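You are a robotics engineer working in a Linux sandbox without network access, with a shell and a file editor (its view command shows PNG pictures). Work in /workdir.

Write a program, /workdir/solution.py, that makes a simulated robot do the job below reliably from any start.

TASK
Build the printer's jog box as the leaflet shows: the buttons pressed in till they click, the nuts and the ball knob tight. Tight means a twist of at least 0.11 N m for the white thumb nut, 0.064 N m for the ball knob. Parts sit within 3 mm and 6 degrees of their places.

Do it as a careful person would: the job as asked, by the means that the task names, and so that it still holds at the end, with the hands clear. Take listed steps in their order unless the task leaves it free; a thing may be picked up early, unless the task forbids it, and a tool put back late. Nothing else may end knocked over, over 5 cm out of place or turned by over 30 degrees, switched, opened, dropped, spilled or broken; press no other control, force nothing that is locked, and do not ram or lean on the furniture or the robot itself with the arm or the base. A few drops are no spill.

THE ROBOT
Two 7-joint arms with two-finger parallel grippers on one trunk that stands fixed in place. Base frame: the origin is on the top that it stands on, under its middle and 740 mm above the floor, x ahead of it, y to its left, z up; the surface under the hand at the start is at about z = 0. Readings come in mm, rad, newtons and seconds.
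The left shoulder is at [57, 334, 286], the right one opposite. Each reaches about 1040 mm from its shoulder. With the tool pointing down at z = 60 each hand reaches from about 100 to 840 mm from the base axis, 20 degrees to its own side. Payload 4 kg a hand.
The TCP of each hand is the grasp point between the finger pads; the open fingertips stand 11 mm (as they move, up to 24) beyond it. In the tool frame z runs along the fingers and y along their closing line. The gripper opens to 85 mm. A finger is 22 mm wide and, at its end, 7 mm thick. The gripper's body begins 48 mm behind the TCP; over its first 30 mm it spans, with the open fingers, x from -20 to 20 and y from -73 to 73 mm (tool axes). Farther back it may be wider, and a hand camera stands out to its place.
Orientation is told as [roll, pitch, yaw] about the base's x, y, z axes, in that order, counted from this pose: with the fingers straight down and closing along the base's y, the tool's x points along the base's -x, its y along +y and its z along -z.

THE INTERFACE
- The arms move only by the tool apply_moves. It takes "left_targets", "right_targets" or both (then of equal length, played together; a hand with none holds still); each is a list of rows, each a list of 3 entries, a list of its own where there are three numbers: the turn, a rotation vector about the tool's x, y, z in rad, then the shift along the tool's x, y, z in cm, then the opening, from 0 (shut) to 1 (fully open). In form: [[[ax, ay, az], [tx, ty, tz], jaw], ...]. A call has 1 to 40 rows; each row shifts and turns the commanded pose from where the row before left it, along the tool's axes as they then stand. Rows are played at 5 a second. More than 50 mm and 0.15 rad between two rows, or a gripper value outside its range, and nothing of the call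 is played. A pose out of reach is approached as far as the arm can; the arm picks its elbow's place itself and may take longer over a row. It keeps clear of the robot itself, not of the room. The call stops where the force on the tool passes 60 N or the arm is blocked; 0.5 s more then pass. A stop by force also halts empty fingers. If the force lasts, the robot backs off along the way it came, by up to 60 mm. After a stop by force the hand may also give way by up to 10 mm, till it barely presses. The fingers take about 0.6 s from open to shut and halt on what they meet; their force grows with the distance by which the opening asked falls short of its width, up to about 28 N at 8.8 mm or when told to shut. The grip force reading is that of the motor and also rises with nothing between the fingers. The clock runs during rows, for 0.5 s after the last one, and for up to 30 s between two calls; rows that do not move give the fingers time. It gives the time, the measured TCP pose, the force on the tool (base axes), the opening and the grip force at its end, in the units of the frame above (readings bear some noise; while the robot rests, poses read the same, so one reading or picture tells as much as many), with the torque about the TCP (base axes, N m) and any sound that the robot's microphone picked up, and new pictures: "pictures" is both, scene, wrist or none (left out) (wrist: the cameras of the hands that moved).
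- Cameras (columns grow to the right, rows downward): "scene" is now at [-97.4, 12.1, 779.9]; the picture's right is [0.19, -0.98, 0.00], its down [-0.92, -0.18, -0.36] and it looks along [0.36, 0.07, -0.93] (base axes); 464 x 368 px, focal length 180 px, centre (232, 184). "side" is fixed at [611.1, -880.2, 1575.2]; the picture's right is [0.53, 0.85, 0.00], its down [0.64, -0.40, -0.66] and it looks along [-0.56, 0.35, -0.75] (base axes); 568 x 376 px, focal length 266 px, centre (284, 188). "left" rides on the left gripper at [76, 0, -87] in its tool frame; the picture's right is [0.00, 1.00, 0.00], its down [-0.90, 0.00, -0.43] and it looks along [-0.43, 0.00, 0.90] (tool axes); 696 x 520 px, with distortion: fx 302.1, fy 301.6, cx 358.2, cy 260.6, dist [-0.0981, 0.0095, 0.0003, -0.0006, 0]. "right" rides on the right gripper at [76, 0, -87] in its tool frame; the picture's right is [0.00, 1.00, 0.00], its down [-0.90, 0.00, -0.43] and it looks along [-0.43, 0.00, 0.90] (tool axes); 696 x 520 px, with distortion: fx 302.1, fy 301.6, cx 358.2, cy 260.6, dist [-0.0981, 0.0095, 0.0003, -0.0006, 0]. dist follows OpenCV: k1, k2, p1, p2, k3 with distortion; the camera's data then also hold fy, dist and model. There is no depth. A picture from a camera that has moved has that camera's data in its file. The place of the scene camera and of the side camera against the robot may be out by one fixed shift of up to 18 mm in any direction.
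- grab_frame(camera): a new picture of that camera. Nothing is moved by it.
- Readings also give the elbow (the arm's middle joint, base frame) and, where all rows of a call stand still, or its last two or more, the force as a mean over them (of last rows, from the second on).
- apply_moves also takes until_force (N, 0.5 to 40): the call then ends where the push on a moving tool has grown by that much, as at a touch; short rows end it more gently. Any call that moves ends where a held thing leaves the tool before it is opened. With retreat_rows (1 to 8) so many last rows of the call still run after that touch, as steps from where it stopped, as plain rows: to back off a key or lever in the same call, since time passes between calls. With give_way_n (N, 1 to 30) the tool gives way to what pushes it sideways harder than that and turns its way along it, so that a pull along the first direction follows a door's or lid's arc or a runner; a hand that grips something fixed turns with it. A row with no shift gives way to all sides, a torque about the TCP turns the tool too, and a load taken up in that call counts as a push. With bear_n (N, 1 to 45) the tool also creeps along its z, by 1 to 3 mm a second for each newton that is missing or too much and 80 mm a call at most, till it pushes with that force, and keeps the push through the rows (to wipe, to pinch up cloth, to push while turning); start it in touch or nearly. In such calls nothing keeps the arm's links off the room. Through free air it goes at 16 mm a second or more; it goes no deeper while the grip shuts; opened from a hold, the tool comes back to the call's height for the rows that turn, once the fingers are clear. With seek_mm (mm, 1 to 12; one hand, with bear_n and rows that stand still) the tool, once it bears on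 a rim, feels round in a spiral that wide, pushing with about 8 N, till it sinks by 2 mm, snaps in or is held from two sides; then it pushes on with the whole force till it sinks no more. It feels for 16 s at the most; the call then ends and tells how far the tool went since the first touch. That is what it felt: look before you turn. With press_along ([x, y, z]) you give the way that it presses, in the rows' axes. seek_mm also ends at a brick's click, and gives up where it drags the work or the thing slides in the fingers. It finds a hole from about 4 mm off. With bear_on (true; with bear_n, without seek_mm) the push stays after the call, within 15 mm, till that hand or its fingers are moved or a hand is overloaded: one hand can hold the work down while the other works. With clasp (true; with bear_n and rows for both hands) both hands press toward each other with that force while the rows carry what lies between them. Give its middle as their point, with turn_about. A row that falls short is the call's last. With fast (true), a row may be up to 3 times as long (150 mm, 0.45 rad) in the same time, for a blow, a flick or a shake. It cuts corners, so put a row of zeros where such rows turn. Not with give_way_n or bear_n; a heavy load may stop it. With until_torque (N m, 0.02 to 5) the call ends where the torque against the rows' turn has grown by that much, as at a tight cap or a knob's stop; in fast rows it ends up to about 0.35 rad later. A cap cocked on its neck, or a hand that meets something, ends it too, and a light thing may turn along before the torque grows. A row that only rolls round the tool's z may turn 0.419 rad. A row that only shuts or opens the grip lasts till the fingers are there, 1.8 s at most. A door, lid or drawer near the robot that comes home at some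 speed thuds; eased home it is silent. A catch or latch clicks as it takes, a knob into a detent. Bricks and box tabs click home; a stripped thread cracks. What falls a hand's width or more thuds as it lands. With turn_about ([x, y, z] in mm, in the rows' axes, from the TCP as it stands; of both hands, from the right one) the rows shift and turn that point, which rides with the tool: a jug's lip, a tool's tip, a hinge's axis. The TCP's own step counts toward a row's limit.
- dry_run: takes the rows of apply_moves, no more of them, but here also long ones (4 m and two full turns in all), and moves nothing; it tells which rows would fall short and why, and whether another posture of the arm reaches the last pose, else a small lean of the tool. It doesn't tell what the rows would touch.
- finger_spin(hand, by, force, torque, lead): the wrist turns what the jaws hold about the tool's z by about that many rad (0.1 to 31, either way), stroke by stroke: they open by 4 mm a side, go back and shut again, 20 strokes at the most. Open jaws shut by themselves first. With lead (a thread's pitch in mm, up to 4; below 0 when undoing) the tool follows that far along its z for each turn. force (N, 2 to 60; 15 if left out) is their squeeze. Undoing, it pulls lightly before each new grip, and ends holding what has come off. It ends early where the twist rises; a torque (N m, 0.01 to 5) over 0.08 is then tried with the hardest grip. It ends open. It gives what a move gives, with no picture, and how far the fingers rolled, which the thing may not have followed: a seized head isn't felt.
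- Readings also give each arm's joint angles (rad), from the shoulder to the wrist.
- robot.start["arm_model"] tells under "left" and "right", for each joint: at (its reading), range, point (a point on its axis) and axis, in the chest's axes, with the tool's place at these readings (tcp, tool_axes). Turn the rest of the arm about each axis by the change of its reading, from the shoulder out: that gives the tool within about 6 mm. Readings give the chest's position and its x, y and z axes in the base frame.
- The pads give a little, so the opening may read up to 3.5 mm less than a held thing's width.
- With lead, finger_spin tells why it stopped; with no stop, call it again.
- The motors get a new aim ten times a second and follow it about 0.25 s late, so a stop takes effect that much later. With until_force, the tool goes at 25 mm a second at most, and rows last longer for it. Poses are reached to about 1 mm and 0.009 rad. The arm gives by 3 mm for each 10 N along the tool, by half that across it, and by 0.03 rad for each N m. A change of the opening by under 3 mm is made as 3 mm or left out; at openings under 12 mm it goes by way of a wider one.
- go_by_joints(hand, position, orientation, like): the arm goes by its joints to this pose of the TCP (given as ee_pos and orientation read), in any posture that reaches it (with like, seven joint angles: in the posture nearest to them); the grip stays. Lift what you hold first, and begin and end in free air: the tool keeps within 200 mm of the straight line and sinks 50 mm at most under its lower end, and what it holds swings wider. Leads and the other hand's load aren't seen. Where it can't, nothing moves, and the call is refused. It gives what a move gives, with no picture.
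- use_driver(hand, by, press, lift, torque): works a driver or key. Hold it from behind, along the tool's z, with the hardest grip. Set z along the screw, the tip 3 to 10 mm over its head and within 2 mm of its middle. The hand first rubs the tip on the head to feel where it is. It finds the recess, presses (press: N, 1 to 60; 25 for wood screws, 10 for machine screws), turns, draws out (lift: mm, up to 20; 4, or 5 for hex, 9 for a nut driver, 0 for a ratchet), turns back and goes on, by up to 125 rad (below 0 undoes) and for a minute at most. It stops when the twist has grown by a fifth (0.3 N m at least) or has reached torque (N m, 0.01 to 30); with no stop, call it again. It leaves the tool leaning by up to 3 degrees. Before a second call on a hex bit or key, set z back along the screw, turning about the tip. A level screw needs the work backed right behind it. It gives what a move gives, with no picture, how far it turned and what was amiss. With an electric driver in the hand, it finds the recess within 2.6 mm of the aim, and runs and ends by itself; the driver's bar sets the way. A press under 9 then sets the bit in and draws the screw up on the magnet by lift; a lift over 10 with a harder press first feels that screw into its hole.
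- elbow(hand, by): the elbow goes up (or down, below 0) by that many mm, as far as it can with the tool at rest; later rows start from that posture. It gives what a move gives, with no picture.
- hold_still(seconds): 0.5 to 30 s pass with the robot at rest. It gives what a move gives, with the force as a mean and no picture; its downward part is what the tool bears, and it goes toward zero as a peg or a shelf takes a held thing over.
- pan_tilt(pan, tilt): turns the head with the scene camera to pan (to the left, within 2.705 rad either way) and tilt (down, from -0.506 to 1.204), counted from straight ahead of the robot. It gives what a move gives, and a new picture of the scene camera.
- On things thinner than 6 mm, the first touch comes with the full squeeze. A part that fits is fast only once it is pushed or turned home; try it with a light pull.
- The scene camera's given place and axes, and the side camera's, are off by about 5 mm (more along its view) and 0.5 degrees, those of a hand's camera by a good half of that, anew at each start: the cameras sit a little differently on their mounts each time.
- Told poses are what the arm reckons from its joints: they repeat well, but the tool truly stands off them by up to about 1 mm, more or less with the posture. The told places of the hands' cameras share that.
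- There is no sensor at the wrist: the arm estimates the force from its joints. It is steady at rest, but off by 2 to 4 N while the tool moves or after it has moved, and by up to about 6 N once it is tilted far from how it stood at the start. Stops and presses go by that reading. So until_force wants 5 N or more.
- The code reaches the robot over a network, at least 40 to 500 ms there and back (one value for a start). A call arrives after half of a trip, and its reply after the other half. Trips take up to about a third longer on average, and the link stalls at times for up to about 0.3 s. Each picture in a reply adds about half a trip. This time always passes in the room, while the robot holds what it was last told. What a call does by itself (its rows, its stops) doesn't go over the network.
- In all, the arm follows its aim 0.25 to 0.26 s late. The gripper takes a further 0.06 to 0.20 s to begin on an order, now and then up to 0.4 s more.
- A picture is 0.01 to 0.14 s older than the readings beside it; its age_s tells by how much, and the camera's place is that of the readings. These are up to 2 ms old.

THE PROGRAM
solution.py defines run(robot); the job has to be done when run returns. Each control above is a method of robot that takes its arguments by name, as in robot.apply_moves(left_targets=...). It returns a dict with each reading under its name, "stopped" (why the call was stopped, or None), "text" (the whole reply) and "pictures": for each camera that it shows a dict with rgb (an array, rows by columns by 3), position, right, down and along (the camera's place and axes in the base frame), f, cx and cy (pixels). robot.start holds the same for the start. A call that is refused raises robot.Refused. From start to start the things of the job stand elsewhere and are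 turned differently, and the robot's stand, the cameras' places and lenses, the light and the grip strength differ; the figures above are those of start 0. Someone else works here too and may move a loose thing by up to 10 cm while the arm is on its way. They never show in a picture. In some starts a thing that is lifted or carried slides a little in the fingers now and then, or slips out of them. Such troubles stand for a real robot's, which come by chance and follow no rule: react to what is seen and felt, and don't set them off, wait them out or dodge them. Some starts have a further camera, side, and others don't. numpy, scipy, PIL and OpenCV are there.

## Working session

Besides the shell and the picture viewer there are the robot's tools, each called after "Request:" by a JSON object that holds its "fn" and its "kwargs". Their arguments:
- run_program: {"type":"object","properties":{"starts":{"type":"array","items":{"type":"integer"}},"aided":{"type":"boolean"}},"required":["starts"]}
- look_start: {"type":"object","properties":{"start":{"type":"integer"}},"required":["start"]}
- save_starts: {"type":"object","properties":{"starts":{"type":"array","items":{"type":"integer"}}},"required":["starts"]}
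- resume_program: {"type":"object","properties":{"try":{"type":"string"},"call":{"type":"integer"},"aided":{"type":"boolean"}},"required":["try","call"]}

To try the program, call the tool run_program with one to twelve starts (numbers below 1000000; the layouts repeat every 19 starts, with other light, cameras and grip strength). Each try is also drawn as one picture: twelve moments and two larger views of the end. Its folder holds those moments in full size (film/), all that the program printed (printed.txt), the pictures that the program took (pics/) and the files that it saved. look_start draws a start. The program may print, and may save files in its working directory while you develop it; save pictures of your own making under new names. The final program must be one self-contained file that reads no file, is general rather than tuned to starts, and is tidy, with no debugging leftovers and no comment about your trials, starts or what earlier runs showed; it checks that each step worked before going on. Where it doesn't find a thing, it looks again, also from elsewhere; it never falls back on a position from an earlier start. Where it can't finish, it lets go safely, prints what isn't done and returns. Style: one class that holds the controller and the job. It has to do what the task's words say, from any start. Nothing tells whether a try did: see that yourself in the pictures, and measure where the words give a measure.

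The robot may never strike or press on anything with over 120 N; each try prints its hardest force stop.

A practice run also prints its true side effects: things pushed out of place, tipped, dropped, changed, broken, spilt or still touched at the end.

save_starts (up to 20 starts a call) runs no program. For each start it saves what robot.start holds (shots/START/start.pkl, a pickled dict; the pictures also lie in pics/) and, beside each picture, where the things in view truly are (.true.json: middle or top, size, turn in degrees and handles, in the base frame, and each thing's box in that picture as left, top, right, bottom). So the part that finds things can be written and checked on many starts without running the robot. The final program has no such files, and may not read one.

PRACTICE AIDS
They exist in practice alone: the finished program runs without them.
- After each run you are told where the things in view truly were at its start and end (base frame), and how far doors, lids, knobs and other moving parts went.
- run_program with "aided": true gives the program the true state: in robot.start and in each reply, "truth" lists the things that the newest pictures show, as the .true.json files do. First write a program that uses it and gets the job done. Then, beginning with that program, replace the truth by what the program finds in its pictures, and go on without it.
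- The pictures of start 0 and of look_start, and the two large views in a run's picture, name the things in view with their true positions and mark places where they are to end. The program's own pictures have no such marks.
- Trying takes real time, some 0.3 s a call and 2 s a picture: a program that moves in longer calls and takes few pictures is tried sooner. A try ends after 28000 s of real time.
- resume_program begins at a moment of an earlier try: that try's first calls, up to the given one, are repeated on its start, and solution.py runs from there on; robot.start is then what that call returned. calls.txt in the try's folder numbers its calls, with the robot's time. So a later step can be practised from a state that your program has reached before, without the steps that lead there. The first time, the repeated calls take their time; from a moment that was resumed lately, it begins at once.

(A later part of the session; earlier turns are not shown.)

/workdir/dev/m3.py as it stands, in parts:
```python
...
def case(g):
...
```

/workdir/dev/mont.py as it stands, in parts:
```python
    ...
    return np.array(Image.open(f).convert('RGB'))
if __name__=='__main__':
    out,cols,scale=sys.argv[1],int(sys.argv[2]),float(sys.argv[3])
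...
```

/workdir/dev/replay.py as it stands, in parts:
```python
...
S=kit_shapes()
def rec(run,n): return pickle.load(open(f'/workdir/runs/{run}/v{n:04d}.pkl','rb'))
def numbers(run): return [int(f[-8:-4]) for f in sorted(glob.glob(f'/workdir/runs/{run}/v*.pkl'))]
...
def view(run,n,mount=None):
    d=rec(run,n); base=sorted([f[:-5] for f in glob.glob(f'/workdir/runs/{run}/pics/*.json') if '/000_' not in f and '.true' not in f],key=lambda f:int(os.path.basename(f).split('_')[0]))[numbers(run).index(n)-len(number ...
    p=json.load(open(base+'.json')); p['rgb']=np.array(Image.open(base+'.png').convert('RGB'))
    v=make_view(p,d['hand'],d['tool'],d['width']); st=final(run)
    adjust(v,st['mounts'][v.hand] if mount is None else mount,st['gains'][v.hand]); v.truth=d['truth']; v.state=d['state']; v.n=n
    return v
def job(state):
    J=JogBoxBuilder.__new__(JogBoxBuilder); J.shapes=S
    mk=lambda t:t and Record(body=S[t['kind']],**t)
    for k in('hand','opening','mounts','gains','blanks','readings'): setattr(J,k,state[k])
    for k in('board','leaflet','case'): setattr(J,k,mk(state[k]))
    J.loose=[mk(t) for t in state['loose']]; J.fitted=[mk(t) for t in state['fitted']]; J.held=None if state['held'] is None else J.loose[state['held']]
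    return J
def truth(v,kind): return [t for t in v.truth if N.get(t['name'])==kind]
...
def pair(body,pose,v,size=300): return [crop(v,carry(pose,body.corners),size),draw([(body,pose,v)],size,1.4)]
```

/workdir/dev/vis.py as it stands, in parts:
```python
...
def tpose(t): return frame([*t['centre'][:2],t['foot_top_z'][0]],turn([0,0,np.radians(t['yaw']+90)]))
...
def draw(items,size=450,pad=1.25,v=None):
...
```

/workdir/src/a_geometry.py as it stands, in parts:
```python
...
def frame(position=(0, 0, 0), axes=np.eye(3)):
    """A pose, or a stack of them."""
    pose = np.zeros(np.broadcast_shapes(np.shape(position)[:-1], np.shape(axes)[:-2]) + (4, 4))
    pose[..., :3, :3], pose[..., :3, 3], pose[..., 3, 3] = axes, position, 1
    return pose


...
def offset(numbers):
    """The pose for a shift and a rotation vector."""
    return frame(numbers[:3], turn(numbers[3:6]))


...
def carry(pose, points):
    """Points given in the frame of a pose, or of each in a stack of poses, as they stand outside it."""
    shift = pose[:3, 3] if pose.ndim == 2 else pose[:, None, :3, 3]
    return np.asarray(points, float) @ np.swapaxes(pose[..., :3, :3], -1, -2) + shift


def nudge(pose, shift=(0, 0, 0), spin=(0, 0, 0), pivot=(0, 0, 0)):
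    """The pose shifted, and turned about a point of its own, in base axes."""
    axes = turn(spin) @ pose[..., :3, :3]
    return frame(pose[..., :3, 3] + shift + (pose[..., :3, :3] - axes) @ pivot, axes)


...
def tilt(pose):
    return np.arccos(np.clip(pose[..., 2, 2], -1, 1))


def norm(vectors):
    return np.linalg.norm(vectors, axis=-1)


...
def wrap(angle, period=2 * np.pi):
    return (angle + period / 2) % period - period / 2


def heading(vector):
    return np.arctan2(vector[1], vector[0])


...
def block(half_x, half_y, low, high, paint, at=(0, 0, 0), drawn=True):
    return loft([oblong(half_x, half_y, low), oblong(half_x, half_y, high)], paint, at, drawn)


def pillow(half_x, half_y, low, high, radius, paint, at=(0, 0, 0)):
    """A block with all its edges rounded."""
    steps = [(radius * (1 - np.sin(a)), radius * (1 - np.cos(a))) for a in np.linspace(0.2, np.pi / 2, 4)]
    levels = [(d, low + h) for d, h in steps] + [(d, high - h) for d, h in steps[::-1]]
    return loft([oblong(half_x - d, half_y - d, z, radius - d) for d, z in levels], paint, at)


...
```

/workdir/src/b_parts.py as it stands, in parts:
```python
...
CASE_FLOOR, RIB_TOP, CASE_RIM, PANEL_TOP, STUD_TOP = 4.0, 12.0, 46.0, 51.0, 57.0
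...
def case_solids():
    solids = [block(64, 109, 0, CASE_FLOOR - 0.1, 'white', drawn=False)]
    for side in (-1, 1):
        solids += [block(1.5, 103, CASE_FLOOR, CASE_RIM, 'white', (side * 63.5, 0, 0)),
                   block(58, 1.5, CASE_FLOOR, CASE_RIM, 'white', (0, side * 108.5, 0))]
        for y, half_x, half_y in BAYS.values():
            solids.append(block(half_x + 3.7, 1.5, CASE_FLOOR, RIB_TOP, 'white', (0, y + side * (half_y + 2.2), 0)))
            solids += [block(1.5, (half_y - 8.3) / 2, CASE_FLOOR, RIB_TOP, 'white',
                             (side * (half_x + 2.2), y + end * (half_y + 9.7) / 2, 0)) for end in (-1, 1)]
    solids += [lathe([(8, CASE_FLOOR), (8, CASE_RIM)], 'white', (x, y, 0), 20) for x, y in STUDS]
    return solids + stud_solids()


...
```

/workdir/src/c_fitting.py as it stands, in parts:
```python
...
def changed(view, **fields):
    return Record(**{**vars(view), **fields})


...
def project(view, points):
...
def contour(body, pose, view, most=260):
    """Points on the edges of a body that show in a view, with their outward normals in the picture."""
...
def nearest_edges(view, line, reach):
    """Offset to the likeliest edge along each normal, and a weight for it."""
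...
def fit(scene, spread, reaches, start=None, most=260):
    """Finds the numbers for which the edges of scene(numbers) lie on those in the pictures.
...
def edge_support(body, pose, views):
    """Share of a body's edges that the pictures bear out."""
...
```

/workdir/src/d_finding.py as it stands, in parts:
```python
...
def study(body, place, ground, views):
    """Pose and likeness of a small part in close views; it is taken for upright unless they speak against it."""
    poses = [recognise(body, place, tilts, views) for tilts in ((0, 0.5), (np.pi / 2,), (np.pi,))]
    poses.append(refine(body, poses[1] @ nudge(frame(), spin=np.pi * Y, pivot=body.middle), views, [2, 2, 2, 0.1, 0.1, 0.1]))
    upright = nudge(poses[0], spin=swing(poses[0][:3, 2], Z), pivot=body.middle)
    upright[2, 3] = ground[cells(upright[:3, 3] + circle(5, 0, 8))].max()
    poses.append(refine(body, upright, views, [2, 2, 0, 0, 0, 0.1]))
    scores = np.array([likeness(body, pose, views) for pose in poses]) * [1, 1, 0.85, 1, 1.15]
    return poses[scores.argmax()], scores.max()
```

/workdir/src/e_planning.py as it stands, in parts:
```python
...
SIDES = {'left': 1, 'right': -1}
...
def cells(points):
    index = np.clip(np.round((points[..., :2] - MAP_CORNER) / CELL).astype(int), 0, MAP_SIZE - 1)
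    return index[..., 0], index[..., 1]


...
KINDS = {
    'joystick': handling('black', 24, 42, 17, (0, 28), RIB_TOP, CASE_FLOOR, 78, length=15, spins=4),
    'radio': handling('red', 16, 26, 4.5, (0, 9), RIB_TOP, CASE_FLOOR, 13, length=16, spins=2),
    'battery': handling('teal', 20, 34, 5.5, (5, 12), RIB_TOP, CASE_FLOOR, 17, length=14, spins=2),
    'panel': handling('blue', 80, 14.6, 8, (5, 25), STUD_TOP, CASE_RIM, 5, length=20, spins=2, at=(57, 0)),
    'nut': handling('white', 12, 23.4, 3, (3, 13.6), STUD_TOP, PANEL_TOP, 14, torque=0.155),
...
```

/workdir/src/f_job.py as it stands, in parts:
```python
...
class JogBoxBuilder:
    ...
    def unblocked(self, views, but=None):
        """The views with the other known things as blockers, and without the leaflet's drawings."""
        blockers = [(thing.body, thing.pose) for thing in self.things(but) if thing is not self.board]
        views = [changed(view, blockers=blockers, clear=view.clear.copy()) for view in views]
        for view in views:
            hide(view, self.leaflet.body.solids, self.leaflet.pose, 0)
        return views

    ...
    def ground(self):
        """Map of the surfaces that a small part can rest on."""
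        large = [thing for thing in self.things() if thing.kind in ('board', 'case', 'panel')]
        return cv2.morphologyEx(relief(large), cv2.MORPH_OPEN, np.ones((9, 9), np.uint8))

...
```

```bash
cd /workdir; cat > dev/g2.py <<'E'
from replay import *
# per-edge residuals of the case under cameras adjusted on the small parts
res={}
for run,hand,m,sh,ns in [('008_start12','right',[-0.7,2.19,-1.62,-6e-3,3.3e-3,1.1e-3],[-0.66,-0.94,0],(31,34,37,40)),('008_start3','right',[1.71,-0.51,4.86,4.4e-3,2.6e-3,2.4e-3],[0.04,-1.03,0],(31,34,37,40))]:
    vs=[view(run,n,np.array(m)) for n in ns]
    for v in vs: v.pose=frame(sh)@v.pose
    p=tpose(truth(vs[0],'case')[0]); b=S['case']
    ims=[draw([(b,p,v)],700,1.05) for v in vs]
    if run.endswith('12'): cv2.imwrite('/tmp/a.png',np.vstack([np.hstack(ims[:2]),np.hstack(ims[2:])])[...,::-1])
    for v in vs:
        l=contour(b,p,v,1500); miss,w=nearest_edges(v,l,2.5)
        for q,px,nm,mi,ww in zip(l.points,l.pixels,l.normal,miss,w):
            if ww<0.5: continue
            ax=None
            for nme,val,k in (('x',65,0),('x',62,0),('y',110,1),('y',107,1)):
                if abs(abs(q[k])-val)<0.05: ax=(nme,val,round(q[2]),k)
            if ax is None:
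                if abs(q[2]-12)<.01: ax=('rib',0,12,None)
                else: continue
            if ax[3] is None: continue
            k=ax[3]; d=np.zeros(3); d[k]=np.sign(q[k])
            J=[(project(v,carry(p,(q+e)[None]))[0]-px)@nm for e in (d,Z)]
            res.setdefault(ax[:3],[]).append([*J,mi])
for k,r in sorted(res.items()):
    r=np.array(r)
    if len(r)<40: continue
    wt=np.ones(len(r))
    for _ in range(6):
        x=np.linalg.solve(r[:,:2].T*wt@r[:,:2]+np.eye(2),r[:,:2].T@(wt*r[:,2])); e=r[:,2]-r[:,:2]@x; wt=1/(1+(e/0.5)**2)**2
    print(k,len(r),'dout,dz',np.round(x,2),'mad',np.round(np.median(abs(e)),2))
E
rm -f /tmp/a.png; python dev/g2.py
```

```text
('x', 62, 4) 626 dout,dz [-1.42  0.83] mad 1.49
('x', 62, 46) 1055 dout,dz [-0.53 -1.3 ] mad 0.36
('x', 65, 4) 282 dout,dz [ 0.27 -0.02] mad 2.01
('x', 65, 46) 1162 dout,dz [-0.06 -1.38] mad 0.3
('y', 107, 4) 446 dout,dz [-0.18 -2.09] mad 0.55
('y', 107, 46) 695 dout,dz [-0.59 -0.66] mad 0.32
('y', 110, 46) 677 dout,dz [-0.37 -0.76] mad 0.34
```

View /tmp/a.png

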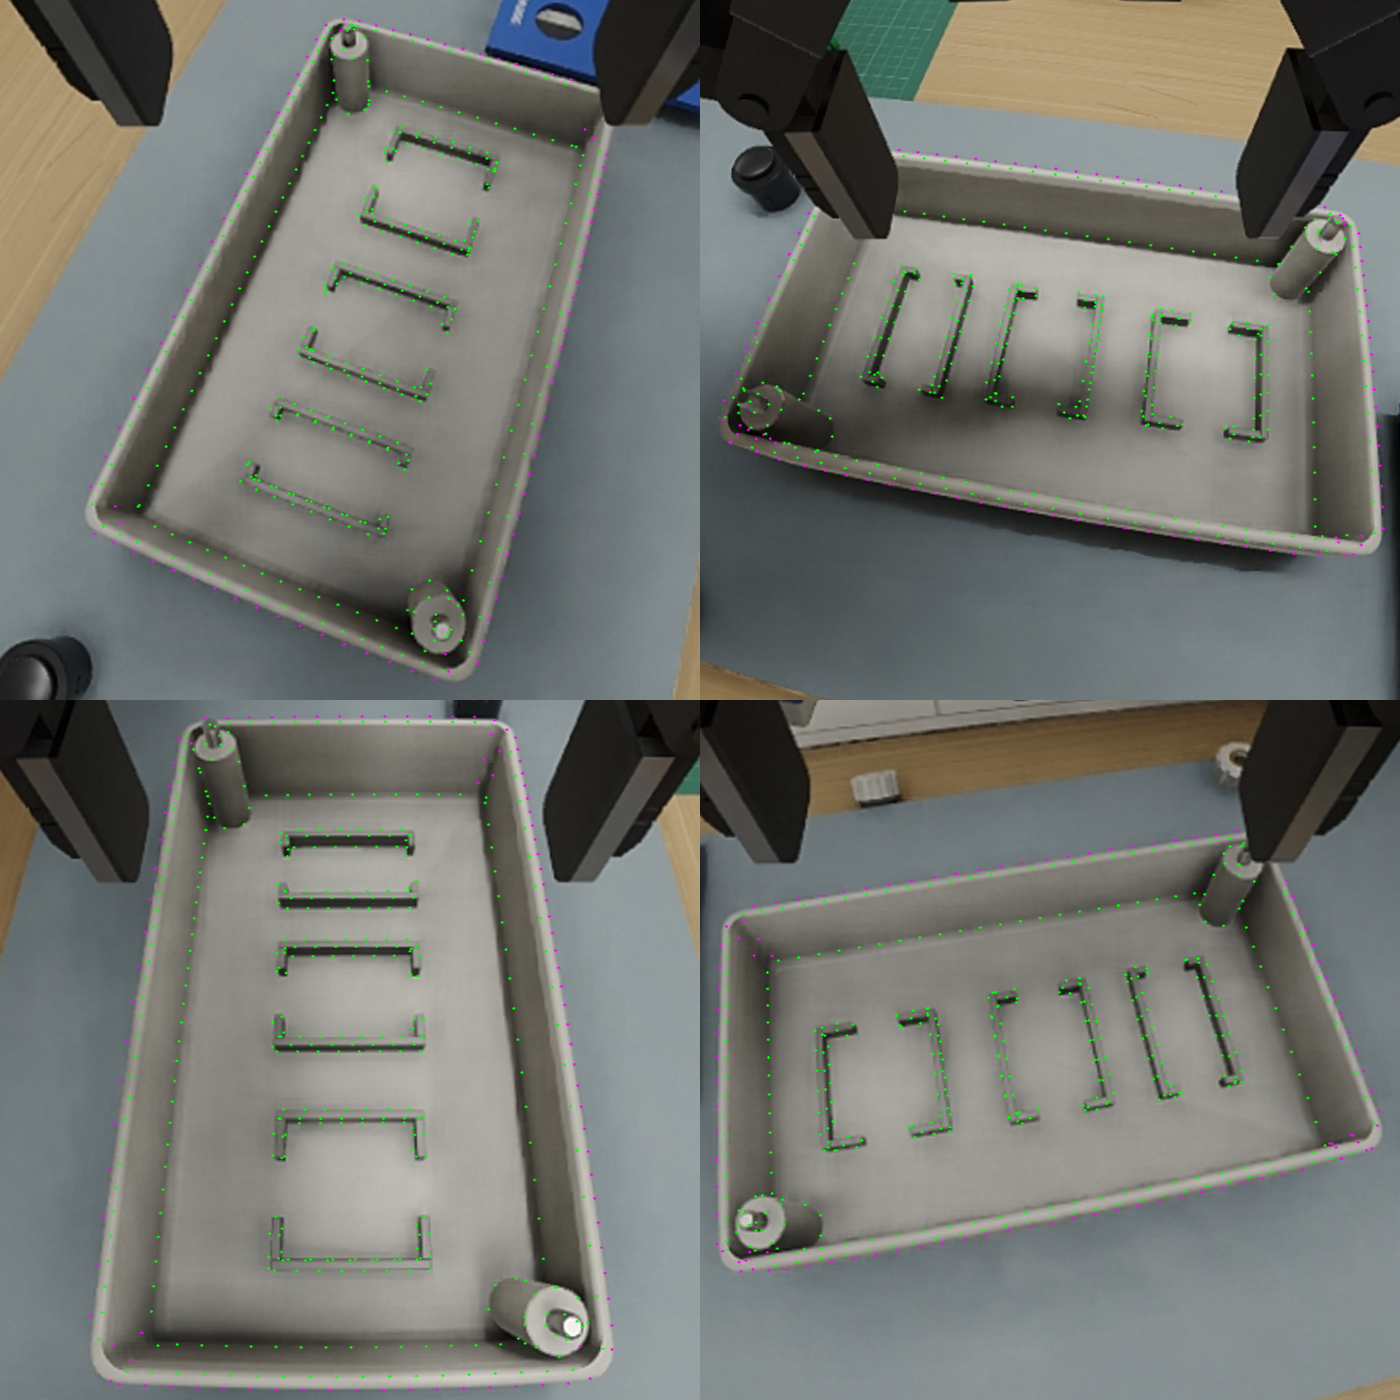

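```bash
cd /workdir; python - <<'E'
import re
p='src/b_parts.py'; s=open(p).read()
s=s.replace("""        solids += [block(1.5, 103, CASE_FLOOR, CASE_RIM, 'white', (side * 63.5, 0, 0)),
                   block(58, 1.5, CASE_FLOOR, CASE_RIM, 'white', (0, side * 108.5, 0))]
""","""        solids += [pillow(1.51, 104, 0, CASE_RIM, 1.5, 'white', (side * 63.5, 0, 0)),
                   pillow(59, 1.51, 0, CASE_RIM, 1.5, 'white', (0, side * 108.5, 0))]
""")
open(p,'w').write(s)
E
cat > dev/g3.py <<'E'
from replay import *
from multiprocessing import Pool
def calib(run,hand):
    ns=(31,34,37,40) if hand=='right' else (45,48,51,54)
    views=[view(run,n,np.zeros(6)) for n in ns]; J=job(views[0].state)
    def scene(numbers):
        pose = nudge(J.case.pose, numbers[6:9] * [1, 1, 0], numbers[8] * Z)
        return [(J.case.body, pose, changed(view, pose=view.told @ offset(numbers))) for view in views]
    x = fit(scene, [3, 3, 3, 0.005, 0.005, 0.005, 4, 4, 0.03], (14, 10, 7, 5, 3, 2, 2), most=600)
    it=scene(x)
    return run,hand,x[:6],it[0][1],edge_support(J.case.body,it[0][1],[v for _,_,v in it]),tpose(truth(views[0],'case')[0])
if __name__=='__main__':
    out={}
    for run,hand,x,p,sup,t in Pool(2).starmap(calib,[(f'008_start{s}',h) for s in (3,6,7,12) for h in SIDES]):
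        print(run,hand,np.round(x[:3],2),np.round(x[3:]*1e3,1),'case',np.round((p-t)[:2,3],2),'sup %.2f'%sup); out[run,hand]=x
    pickle.dump(out,open('/tmp/mounts.pkl','wb'))
E
python dev/g3.py
```

```text
008_start3 left [1.   1.17 0.66] [-2.2  2.4  0.8] case [-0.47  1.73] sup 0.58
008_start3 right [ 1.75 -0.91  4.31] [2.5 2.9 1.2] case [-0.11  1.29] sup 0.52
008_start6 left [ 2.48  0.78 -8.67] [-0.4 -2.1 -1.7] case [ 0.17 -0.48] sup 0.54
008_start6 right [ 1.04  1.32 -0.73] [-1.6 -0.8 -0.5] case [ 0.27 -0.03] sup 0.59
008_start7 left [ 2.61 -0.8  -1.25] [0.3 2.9 0.8] case [0.11 0.1 ] sup 0.65
008_start7 right [ 0.96 -0.06 -6.13] [-4.7  0.4  0.6] case [-0.47 -0.16] sup 0.65
008_start12 left [ 0.9  -0.06 -3.01] [-1.6 -1.1 -0.8] case [0.21 0.79] sup 0.60
008_start12 right [ 0.38  2.87 -2.09] [-3.2 -0.   0.2] case [0.72 1.05] sup 0.65
```

```bash
cd /workdir; cat > dev/g4.py <<'E'
"""regression of study() on the examine views of run 008"""
from replay import *
import re
from multiprocessing import Pool
M=pickle.load(open('/tmp/mounts.pkl','rb'))
def cases():
    out=[]
    for s in (3,6,7,12):
        run=f'008_start{s}'; ns=numbers(run)
        for l in open(f'/workdir/runs/{run}/log.txt'):
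            m=re.match(r'\s*(\d+) .* examined (\w+) ([a-z ]+) \[([^\]]*)\]',l)
            if m and m[3]!='panel':
                n=int(m[1]); i=ns.index(n); out.append((run,tuple(ns[i-1:i+1]),m[3],np.array(eval(m[4]))))
    return out
def load(c):
    run,ns,kind,at=c
    vs=[view(run,n,M[run,rec(run,n)['hand']]) for n in ns]
    J=job(vs[-1].state); T=truth(vs[-1],kind)
    if not T: return None
    t=min(T,key=lambda t:norm(at[:2]-t['centre'][:2]))
    part=min(J.loose,key=lambda p:norm(carry(p.pose,p.body.middle)[:2]-at[:2]))
    return J,part,t,J.unblocked(vs,but=part)
def one(c):
    r=load(c)
    if not r: return f'{c[:3]} no truth'
    J,part,t,vs=r; kind=c[2]; b=S[kind]; g=J.ground(); pl=np.array(t['centre'])+[2,-2,0]; t0=time.time()
    pose,sc=study(b,[*pl[:2],g[cells(pl)]],g,vs)
    d=carry(pose,b.middle)-t['centre']; tl=np.degrees(tilt(pose))
    bad=abs(tl-t['tilt'])>6 or (t['tilt']==0)!=(tl<0.1) or norm(d[:2])>2.5
    return '%-12s %3d %-13s d%-18s tilt %3.0f/%3d yaw %5.1f like %.2f %s %s'%(c[0],c[1][-1],kind,np.round(d,1).tolist(),tl,t['tilt'],np.degrees(wrap(heading(pose[:3,0])-np.radians(t['yaw']+90),np.pi/2)) if KINDS[kind].length else 0,sc,getattr(study,'info',''),'<<<' if bad else '')
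if __name__=='__main__':
    cs=[c for c in cases() if not sys.argv[1:] or any(a in c[2] for a in sys.argv[1:])]
    for l in Pool(2).map(one,sorted(cs,key=lambda c:c[2])): print(l)
E
sed -i 's/^    return poses\[scores.argmax()\], scores.max()/    study.info = np.round(scores,2).tolist(), np.round(np.degrees(tilt(np.array(poses)))).astype(int).tolist()\n&/' src/d_finding.py; time python dev/g4.py | cut -c5-
```

```text
start3   200 ball          d[0.1, 0.7, 0.6]    tilt   0/  0 yaw   0.0 like 0.68 ([0.65, 0.63, 0.55, 0.65, 0.68], [20, 87, 150, 92, 0]) 
start3   222 ball          d[0.8, 0.7, 0.6]    tilt  22/ 48 yaw   0.0 like 0.59 ([0.59, 0.57, 0.5, 0.55, 0.48], [22, 80, 169, 102, 0]) <<<
start6    74 ball          d[0.3, -0.1, 0.6]   tilt   0/  0 yaw   0.0 like 0.63 ([0.59, 0.58, 0.5, 0.58, 0.63], [12, 76, 152, 103, 0]) 
start6    97 ball          d[0.4, -0.1, 1.2]   tilt  17/ 48 yaw   0.0 like 0.65 ([0.65, 0.65, 0.56, 0.65, 0.49], [17, 80, 170, 98, 0]) <<<
start7    92 ball          d[0.3, 1.6, 1.4]    tilt  73/  0 yaw   0.0 like 0.65 ([0.64, 0.65, 0.55, 0.6, 0.49], [18, 73, 166, 109, 0]) <<<
start7   115 ball          d[0.2, -0.3, 1.4]   tilt  69/ 81 yaw   0.0 like 0.65 ([0.64, 0.65, 0.54, 0.6, 0.34], [15, 69, 167, 111, 0]) <<<
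start12   74 ball          d[0.4, 1.4, 0.2]    tilt  88/  0 yaw   0.0 like 0.66 ([0.65, 0.65, 0.55, 0.66, 0.63], [7, 93, 176, 88, 0]) <<<
start12   96 ball          d[0.1, 1.2, 0.6]    tilt   0/  0 yaw   0.0 like 0.73 ([0.7, 0.7, 0.6, 0.7, 0.73], [20, 84, 167, 97, 0]) 
start3   129 battery       d[-0.4, 2.0, 0.5]   tilt 167/ 14 yaw  -0.1 like 0.32 ([0.27, 0.04, 0.32, 0.05, 0.21], [8, 119, 167, 60, 0]) <<<
start3   154 battery       d[-1.3, 1.5, -0.5]  tilt   0/  0 yaw  -0.0 like 0.41 ([0.32, 0.08, 0.31, 0.1, 0.41], [2, 76, 177, 102, 0]) 
start6   279 battery       d[-0.3, -1.0, -1.5] tilt   1/  0 yaw   0.4 like 0.40 ([0.4, 0.09, 0.35, 0.09, 0.33], [1, 57, 179, 120, 0]) <<<
start7   290 battery       d[-1.9, 0.7, -0.5]  tilt   0/  0 yaw   0.6 like 0.40 ([0.2, 0.07, 0.2, 0.09, 0.4], [12, 97, 166, 83, 0]) 
start12  282 battery       d[0.0, 0.5, 0.5]    tilt  13/ 10 yaw   0.6 like 0.33 ([0.33, 0.1, 0.29, 0.1, 0.17], [13, 60, 170, 120, 0]) 
start12  305 battery       d[1.0, 0.8, -0.5]   tilt   0/  0 yaw  -1.4 like 0.50 ([0.43, 0.09, 0.39, 0.09, 0.5], [1, 88, 179, 93, 0]) 
start3   274 black button  d[-0.6, 1.2, 0.2]   tilt   0/  0 yaw   0.0 like 0.54 ([0.33, 0.23, 0.25, 0.17, 0.54], [11, 89, 164, 89, 0]) 
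start3   292 black button  d[-0.5, 1.3, 0.2]   tilt   0/  0 yaw   0.0 like 0.56 ([0.51, 0.25, 0.24, 0.21, 0.56], [1, 77, 166, 98, 0]) 
start3   313 black button  d[0.2, 0.9, 0.2]    tilt   0/  0 yaw   0.0 like 0.52 ([0.47, 0.15, 0.17, 0.13, 0.52], [1, 65, 173, 113, 0]) 
start3   335 black button  d[-0.3, 1.4, 0.2]   tilt   0/  0 yaw   0.0 like 0.50 ([0.38, 0.19, 0.22, 0.12, 0.5], [5, 105, 165, 75, 0]) 
start6   213 black button  d[0.3, -0.1, 0.3]   tilt   0/  0 yaw   0.0 like 0.55 ([0.49, 0.19, 0.29, 0.2, 0.55], [2, 91, 168, 88, 0]) 
start6   231 black button  d[-0.0, -0.7, 0.3]  tilt   0/  0 yaw   0.0 like 0.49 ([0.45, 0.2, 0.23, 0.17, 0.49], [3, 84, 168, 91, 0]) 
start6   248 black button  d[0.1, 0.0, 0.3]    tilt   0/  0 yaw   0.0 like 0.54 ([0.47, 0.15, 0.25, 0.18, 0.54], [1, 90, 162, 88, 0]) 
start6   271 black button  d[0.5, 0.2, 0.3]    tilt   0/  0 yaw   0.0 like 0.57 ([0.51, 0.21, 0.22, 0.17, 0.57], [1, 80, 164, 98, 0]) 
start7   182 black button  d[0.6, -0.4, 2.1]   tilt   1/  0 yaw   0.0 like 0.55 ([0.55, 0.22, 0.23, 0.14, 0.4], [1, 94, 176, 84, 0]) <<<
start7   190 black button  d[-0.0, -0.0, 1.8]  tilt   0/  0 yaw   0.0 like 0.56 ([0.56, 0.19, 0.26, 0.22, 0.43], [0, 85, 169, 91, 0]) <<<
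start7   209 black button  d[-0.3, -0.0, 1.2]  tilt   0/  0 yaw   0.0 like 0.58 ([0.58, 0.21, 0.27, 0.22, 0.49], [0, 87, 174, 90, 0]) <<<
start12  155 black button  d[0.7, 0.2, 0.2]    tilt   0/  0 yaw   0.0 like 0.52 ([0.48, 0.21, 0.21, 0.2, 0.52], [2, 99, 180, 80, 0]) 
start12  253 black button  d[0.4, 0.5, 0.2]    tilt   0/  0 yaw   0.0 like 0.51 ([0.44, 0.21, 0.2, 0.15, 0.51], [2, 123, 171, 60, 0]) 
start12  276 black button  d[0.6, 0.1, 0.2]    tilt   0/  0 yaw   0.0 like 0.55 ([0.49, 0.19, 0.23, 0.17, 0.55], [0, 106, 168, 72, 0]) 
start3   228 collar        d[-0.1, 0.8, -0.0]  tilt   0/  0 yaw   0.0 like 0.69 ([0.6, 0.15, 0.53, 0.22, 0.69], [2, 107, 178, 75, 0]) 
start3   251 collar        d[0.3, 0.5, -0.0]   tilt   0/  0 yaw   0.0 like 0.71 ([0.39, 0.3, 0.57, 0.14, 0.71], [16, 52, 178, 127, 0]) 
start6   109 collar        d[0.7, 0.1, 0.1]    tilt  20/ 20 yaw   0.0 like 0.61 ([0.61, 0.26, 0.53, 0.23, 0.26], [20, 45, 160, 133, 0]) 
start7   140 collar        d[-1.9, -0.4, -5.3] tilt 178/ 22 yaw   0.0 like 0.35 ([0.32, 0.16, 0.35, 0.12, 0.33], [4, 49, 178, 132, 0]) <<<
start12  161 collar        d[0.5, 0.4, 0.0]    tilt   0/  0 yaw   0.0 like 0.77 ([0.7, 0.25, 0.63, 0.16, 0.77], [1, 41, 179, 143, 0]) 
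start3    99 green button  d[-0.2, 0.6, 0.3]   tilt   0/  0 yaw   0.0 like 0.62 ([0.57, 0.18, 0.26, 0.13, 0.62], [1, 82, 174, 96, 0]) 
start3   121 green button  d[0.1, 1.3, 0.2]    tilt   0/  0 yaw   0.0 like 0.60 ([0.53, 0.21, 0.24, 0.2, 0.6], [1, 77, 167, 100, 0]) 
start6   287 green button  d[0.9, 0.1, 0.3]    tilt  82/ 84 yaw   0.0 like 0.42 ([0.24, 0.42, 0.23, 0.25, 0.23], [5, 82, 169, 93, 0]) 
start7   121 green button  d[0.3, 1.3, 2.6]    tilt  73/ 84 yaw   0.0 like 0.39 ([0.26, 0.39, 0.23, 0.27, 0.22], [25, 73, 152, 107, 0]) <<<
start12  111 green button  d[-0.4, 0.4, -0.1]  tilt  84/ 84 yaw   0.0 like 0.48 ([0.23, 0.48, 0.18, 0.29, 0.2], [10, 84, 163, 90, 0]) 
start3    66 joystick      d[-0.0, 1.5, 0.0]   tilt   0/  0 yaw  -2.3 like 0.33 ([0.31, 0.05, 0.0, 0.0, 0.33], [3, 77, 148, 106, 0]) 
start6    66 joystick      d[-0.2, -0.4, -0.0] tilt   0/  0 yaw  -0.9 like 0.42 ([0.38, 0.06, 0.0, 0.0, 0.42], [0, 64, 130, 116, 0]) 
start7    66 joystick      d[-0.5, 0.2, 0.0]   tilt   0/  0 yaw  -2.2 like 0.41 ([0.38, 0.09, 0.0, 0.0, 0.41], [1, 66, 136, 113, 0]) 
start7    84 joystick      d[-0.5, -0.2, -0.6] tilt   1/  0 yaw   0.2 like 0.44 ([0.44, 0.11, 0.0, 0.0, 0.44], [1, 57, 138, 122, 0]) <<<
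start12   66 joystick      d[-0.3, 0.8, 0.0]   tilt   0/  0 yaw  -0.2 like 0.42 ([0.39, 0.11, 0.0, 0.0, 0.42], [2, 68, 135, 111, 0]) 
start3   266 nut           d[1.1, 0.6, -0.2]   tilt  72/ 90 yaw   0.0 like 0.17 ([0.12, 0.17, 0.11, 0.16, 0.05], [47, 72, 151, 110, 0]) <<<
start3   307 nut           d[0.8, 2.1, 0.1]    tilt   0/  2 yaw   0.0 like 0.32 ([0.31, 0.13, 0.15, 0.08, 0.32], [4, 108, 178, 74, 0]) <<<
start6   207 nut           d[0.4, 0.3, 0.1]    tilt   0/  0 yaw   0.0 like 0.38 ([0.32, 0.18, 0.13, 0.09, 0.38], [1, 55, 153, 124, 0]) 
start6   237 nut           d[0.1, 0.3, 0.1]    tilt   0/  0 yaw   0.0 like 0.39 ([0.34, 0.18, 0.12, 0.14, 0.39], [2, 54, 161, 131, 0]) 
start7   224 nut           d[-0.3, 0.6, 0.1]   tilt   0/  2 yaw   0.0 like 0.30 ([0.27, 0.13, 0.08, 0.07, 0.3], [5, 81, 165, 100, 0]) <<<
start7   281 nut           d[1.2, 1.8, 2.6]    tilt  86/ 90 yaw   0.0 like 0.15 ([0.08, 0.15, 0.07, 0.12, 0.04], [46, 86, 166, 92, 0]) 
start12  247 nut           d[0.5, 1.0, 0.1]    tilt   0/  0 yaw   0.0 like 0.35 ([0.31, 0.14, 0.11, 0.12, 0.35], [2, 69, 164, 115, 0]) 
start12  311 nut           d[1.1, 0.3, 0.3]    tilt  40/ 42 yaw   0.0 like 0.39 ([0.39, 0.19, 0.15, 0.12, 0.16], [40, 93, 165, 86, 0]) 
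start12  334 nut           d[0.7, 1.3, 0.1]    tilt   0/  0 yaw   0.0 like 0.43 ([0.4, 0.22, 0.15, 0.14, 0.43], [4, 83, 159, 98, 0]) 
start3   169 radio         d[-0.6, -0.8, -7.2] tilt 137/ 26 yaw   2.4 like 0.14 ([0.12, 0.03, 0.14, 0.04, 0.05], [29, 122, 137, 57, 0]) <<<
start3   192 radio         d[-0.6, 0.8, 1.9]   tilt   1/  0 yaw  -0.9 like 0.41 ([0.41, 0.08, 0.17, 0.0, 0.4], [1, 55, 179, 127, 0]) <<<
start6   176 radio         d[0.6, 0.0, 0.2]    tilt   0/  0 yaw  -0.9 like 0.47 ([0.45, 0.02, 0.25, 0.01, 0.47], [1, 74, 178, 107, 0]) 
start6   199 radio         d[0.6, -0.9, 0.3]   tilt   0/  0 yaw  -0.1 like 0.47 ([0.44, 0.07, 0.33, 0.05, 0.47], [1, 47, 179, 133, 0]) 
start7   257 radio         d[0.5, 0.6, 1.0]    tilt   2/  0 yaw   0.0 like 0.45 ([0.45, 0.02, 0.19, 0.0, 0.44], [2, 72, 178, 107, 0]) <<<
start7   275 radio         d[-0.6, -0.7, 1.2]  tilt   2/  0 yaw  -0.1 like 0.49 ([0.49, 0.03, 0.28, 0.0, 0.44], [2, 43, 178, 136, 0]) <<<
start12  232 radio         d[-0.9, 1.5, -0.9]  tilt  16/ 17 yaw  -6.4 like 0.24 ([0.24, 0.0, 0.17, 0.0, 0.14], [16, 116, 167, 64, 0]) 
start3    72 stop button   d[-0.2, 0.9, 0.3]   tilt   0/  0 yaw   0.0 like 0.41 ([0.32, 0.06, 0.07, 0.0, 0.41], [3, 70, 173, 108, 0]) 
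start3    91 stop button   d[-0.8, 1.1, 0.2]   tilt   0/  0 yaw   0.0 like 0.55 ([0.48, 0.06, 0.07, 0.0, 0.55], [1, 84, 169, 93, 0]) 
start6   103 stop button   d[0.3, -0.3, 0.3]   tilt   0/  0 yaw   0.0 like 0.62 ([0.55, 0.11, 0.06, 0.01, 0.62], [1, 81, 167, 101, 0]) 
start7   129 stop button   d[-0.1, 0.2, 0.2]   tilt   0/  0 yaw   0.0 like 0.61 ([0.53, 0.1, 0.06, 0.0, 0.61], [1, 65, 169, 113, 0]) 
start12  147 stop button   d[1.1, 0.7, -0.1]   tilt  84/ 83 yaw   0.0 like 0.50 ([0.15, 0.5, 0.1, 0.11, 0.09], [29, 84, 152, 97, 0]) 
start3   350 white button  d[0.2, 1.3, 0.2]    tilt   0/  0 yaw   0.0 like 0.37 ([0.33, 0.1, 0.14, 0.1, 0.37], [1, 75, 160, 104, 0]) 
start3   382 white button  d[-0.2, 0.9, 0.2]   tilt   0/  0 yaw   0.0 like 0.37 ([0.33, 0.08, 0.17, 0.09, 0.37], [1, 68, 151, 111, 0]) 
start6   304 white button  d[0.3, 0.2, 0.3]    tilt   0/  0 yaw   0.0 like 0.51 ([0.31, 0.16, 0.2, 0.17, 0.51], [8, 85, 167, 96, 0]) 
start6   326 white button  d[0.4, 0.0, 0.3]    tilt   0/  0 yaw   0.0 like 0.44 ([0.41, 0.1, 0.09, 0.12, 0.44], [1, 77, 178, 102, 0]) 
start7   148 white button  d[-0.3, -0.4, 0.2]  tilt   0/  0 yaw   0.0 like 0.43 ([0.42, 0.17, 0.19, 0.12, 0.43], [0, 76, 151, 103, 0]) 
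start7   176 white button  d[-0.5, -0.1, 1.2]  tilt   0/  0 yaw   0.0 like 0.36 ([0.36, 0.09, 0.09, 0.09, 0.29], [0, 97, 164, 80, 0]) 
start12  192 white button  d[0.9, 0.9, 0.8]    tilt   1/  0 yaw   0.0 like 0.44 ([0.44, 0.2, 0.14, 0.16, 0.44], [1, 88, 166, 92, 0]) <<<
start12  215 white button  d[0.8, 0.7, 0.2]    tilt   0/  0 yaw   0.0 like 0.45 ([0.38, 0.17, 0.14, 0.11, 0.45], [1, 108, 157, 74, 0]) 
start3   388 yellow button d[0.1, 1.5, 0.2]    tilt   0/  0 yaw   0.0 like 0.46 ([0.4, 0.18, 0.15, 0.08, 0.46], [1, 102, 166, 82, 0]) 
start3   420 yellow button d[0.2, 0.7, 0.2]    tilt   0/  0 yaw   0.0 like 0.56 ([0.51, 0.15, 0.25, 0.17, 0.56], [0, 79, 166, 102, 0]) 
start6   137 yellow button d[0.2, 0.0, 0.3]    tilt   0/  0 yaw   0.0 like 0.49 ([0.46, 0.18, 0.23, 0.11, 0.49], [0, 109, 168, 74, 0]) 
start6   168 yellow button d[0.4, -0.4, 0.8]   tilt   0/  0 yaw   0.0 like 0.50 ([0.5, 0.29, 0.23, 0.23, 0.48], [0, 89, 166, 88, 0]) <<<
start7   230 yellow button d[-0.3, 0.8, 1.6]   tilt   1/  0 yaw   0.0 like 0.57 ([0.57, 0.18, 0.25, 0.16, 0.42], [1, 74, 163, 105, 0]) <<<
start7   249 yellow button d[-0.0, 0.2, 1.3]   tilt   1/  0 yaw   0.0 like 0.61 ([0.61, 0.22, 0.28, 0.21, 0.48], [1, 80, 165, 96, 0]) <<<
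start12  123 yellow button d[-0.1, 0.0, 0.3]   tilt   0/  0 yaw   0.0 like 0.62 ([0.33, 0.19, 0.21, 0.14, 0.62], [6, 80, 177, 99, 0]) 
start12  141 yellow button d[0.1, 0.8, 0.2]    tilt   0/  0 yaw   0.0 like 0.55 ([0.51, 0.2, 0.16, 0.15, 0.55], [1, 85, 177, 93, 0]) 
real	0m40.503s
user	1m14.960s
sys	0m3.216s
```

```bash
cd /workdir; (python dev/g1.py 008_start7 right > /tmp/o1 2>&1 &) ; python dev/g1.py 008_start6 right; sleep 3; cat /tmp/o1
```

```text
calib [ 0.73  1.64 -1.79] [-1.8  0.4  0.2]
95
all
[ 1.19  0.85 -0.51] [-3.3 -2.3  1.7] [-0.2  -0.01 -0.  ] 0.0
[ 1.19  1.07 -1.07] [-3.2 -2.3  1.7] [-0.18 -0.03 -0.32] 1.5
case
[ 1.1   1.24 -0.75] [-2.1 -1.4  2.8] [-0.22 -0.03  0.  ] 0.0
[ 1.11  1.15 -0.68] [-2.2 -1.4  2.7] [-0.22 -0.03  0.13] 0.2
small
[ 1.17  0.85 -0.49] [-3.3 -2.3  1.7] [-0.21 -0.02 -0.  ] 0.0
[ 1.17  1.09 -1.03] [-3.2 -2.3  1.7] [-0.19 -0.03 -0.34] 1.3
button
[ 1.09  0.74 -0.37] [-3.6 -1.6  2. ] [-0.26  0.05 -0.  ] 0.0
[ 1.1   1.17 -0.76] [-2.9 -1.7  2. ] [-0.23  0.03 -0.52] -0.3
calib [ 0.96  0.24 -7.14] [-4.6  0.4  0.7]
66
all
[ 1.3  -1.21 -4.97] [-7.3 -0.9 -1.3] [ 0.39 -0.41 -0.  ] 0.0
[ 1.14 -0.56 -6.51] [-7.2 -0.3 -1.7] [ 0.39 -0.48 -1.06] 3.1
case
[ 1.12 -0.2  -6.06] [-4.9  0.1 -0.6] [0.5  0.12 0.  ] -0.0
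[ 1.09 -0.4  -5.23] [-4.9  0.2 -0.6] [0.51 0.13 0.5 ] -1.8
small
[ 1.3  -1.24 -4.89] [-7.4 -0.9 -1.3] [ 0.37 -0.47 -0.  ] 0.0
[ 1.11 -0.46 -6.59] [-7.1 -0.2 -1.8] [ 0.38 -0.51 -1.19] 3.2
button
[ 0.92 -0.66 -5.03] [-5.1  0.5 -1.8] [ 0.43 -0.3  -0.  ] 0.0
[ 0.77 -0.23 -6.9 ] [-6.2  1.  -2.1] [ 0.4  -0.41 -1.17] 4.4
```

```bash
cd /workdir; cat > dev/g5.py <<'E'
from g4 import *
want=[a.split(':') for a in sys.argv[1:]]
rows=[]
for c in cases():
    if [c[0].split('start')[1],str(c[1][-1])] in want:
        J,part,t,vs=load(c); b=S[c[2]]; g=J.ground(); pl=np.array(t['centre'])+[2,-2,0]
        pose,sc=study(b,[*pl[:2],g[cells(pl)]],g,vs); print(c[:3],t,np.degrees(tilt(pose)),sc)
        rows.append(np.hstack([im for v in vs for im in pair(b,pose,v,250)]))
cv2.imwrite('/tmp/a.png',np.vstack(rows)[...,::-1])
E
rm -f /tmp/a.png; python dev/g5.py 7:115 3:222 7:140 3:169 3:266 7:281 | cut -c1-50
```

```text
('008_start3', (166, 169), 'radio') {'name': 'radi
('008_start3', (219, 222), 'ball') {'name': 'ball 
('008_start3', (263, 266), 'nut') {'name': 'white 
('008_start7', (112, 115), 'ball') {'name': 'ball 
('008_start7', (137, 140), 'collar') {'name': 'dus
('008_start7', (278, 281), 'nut') {'name': 'white 
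```

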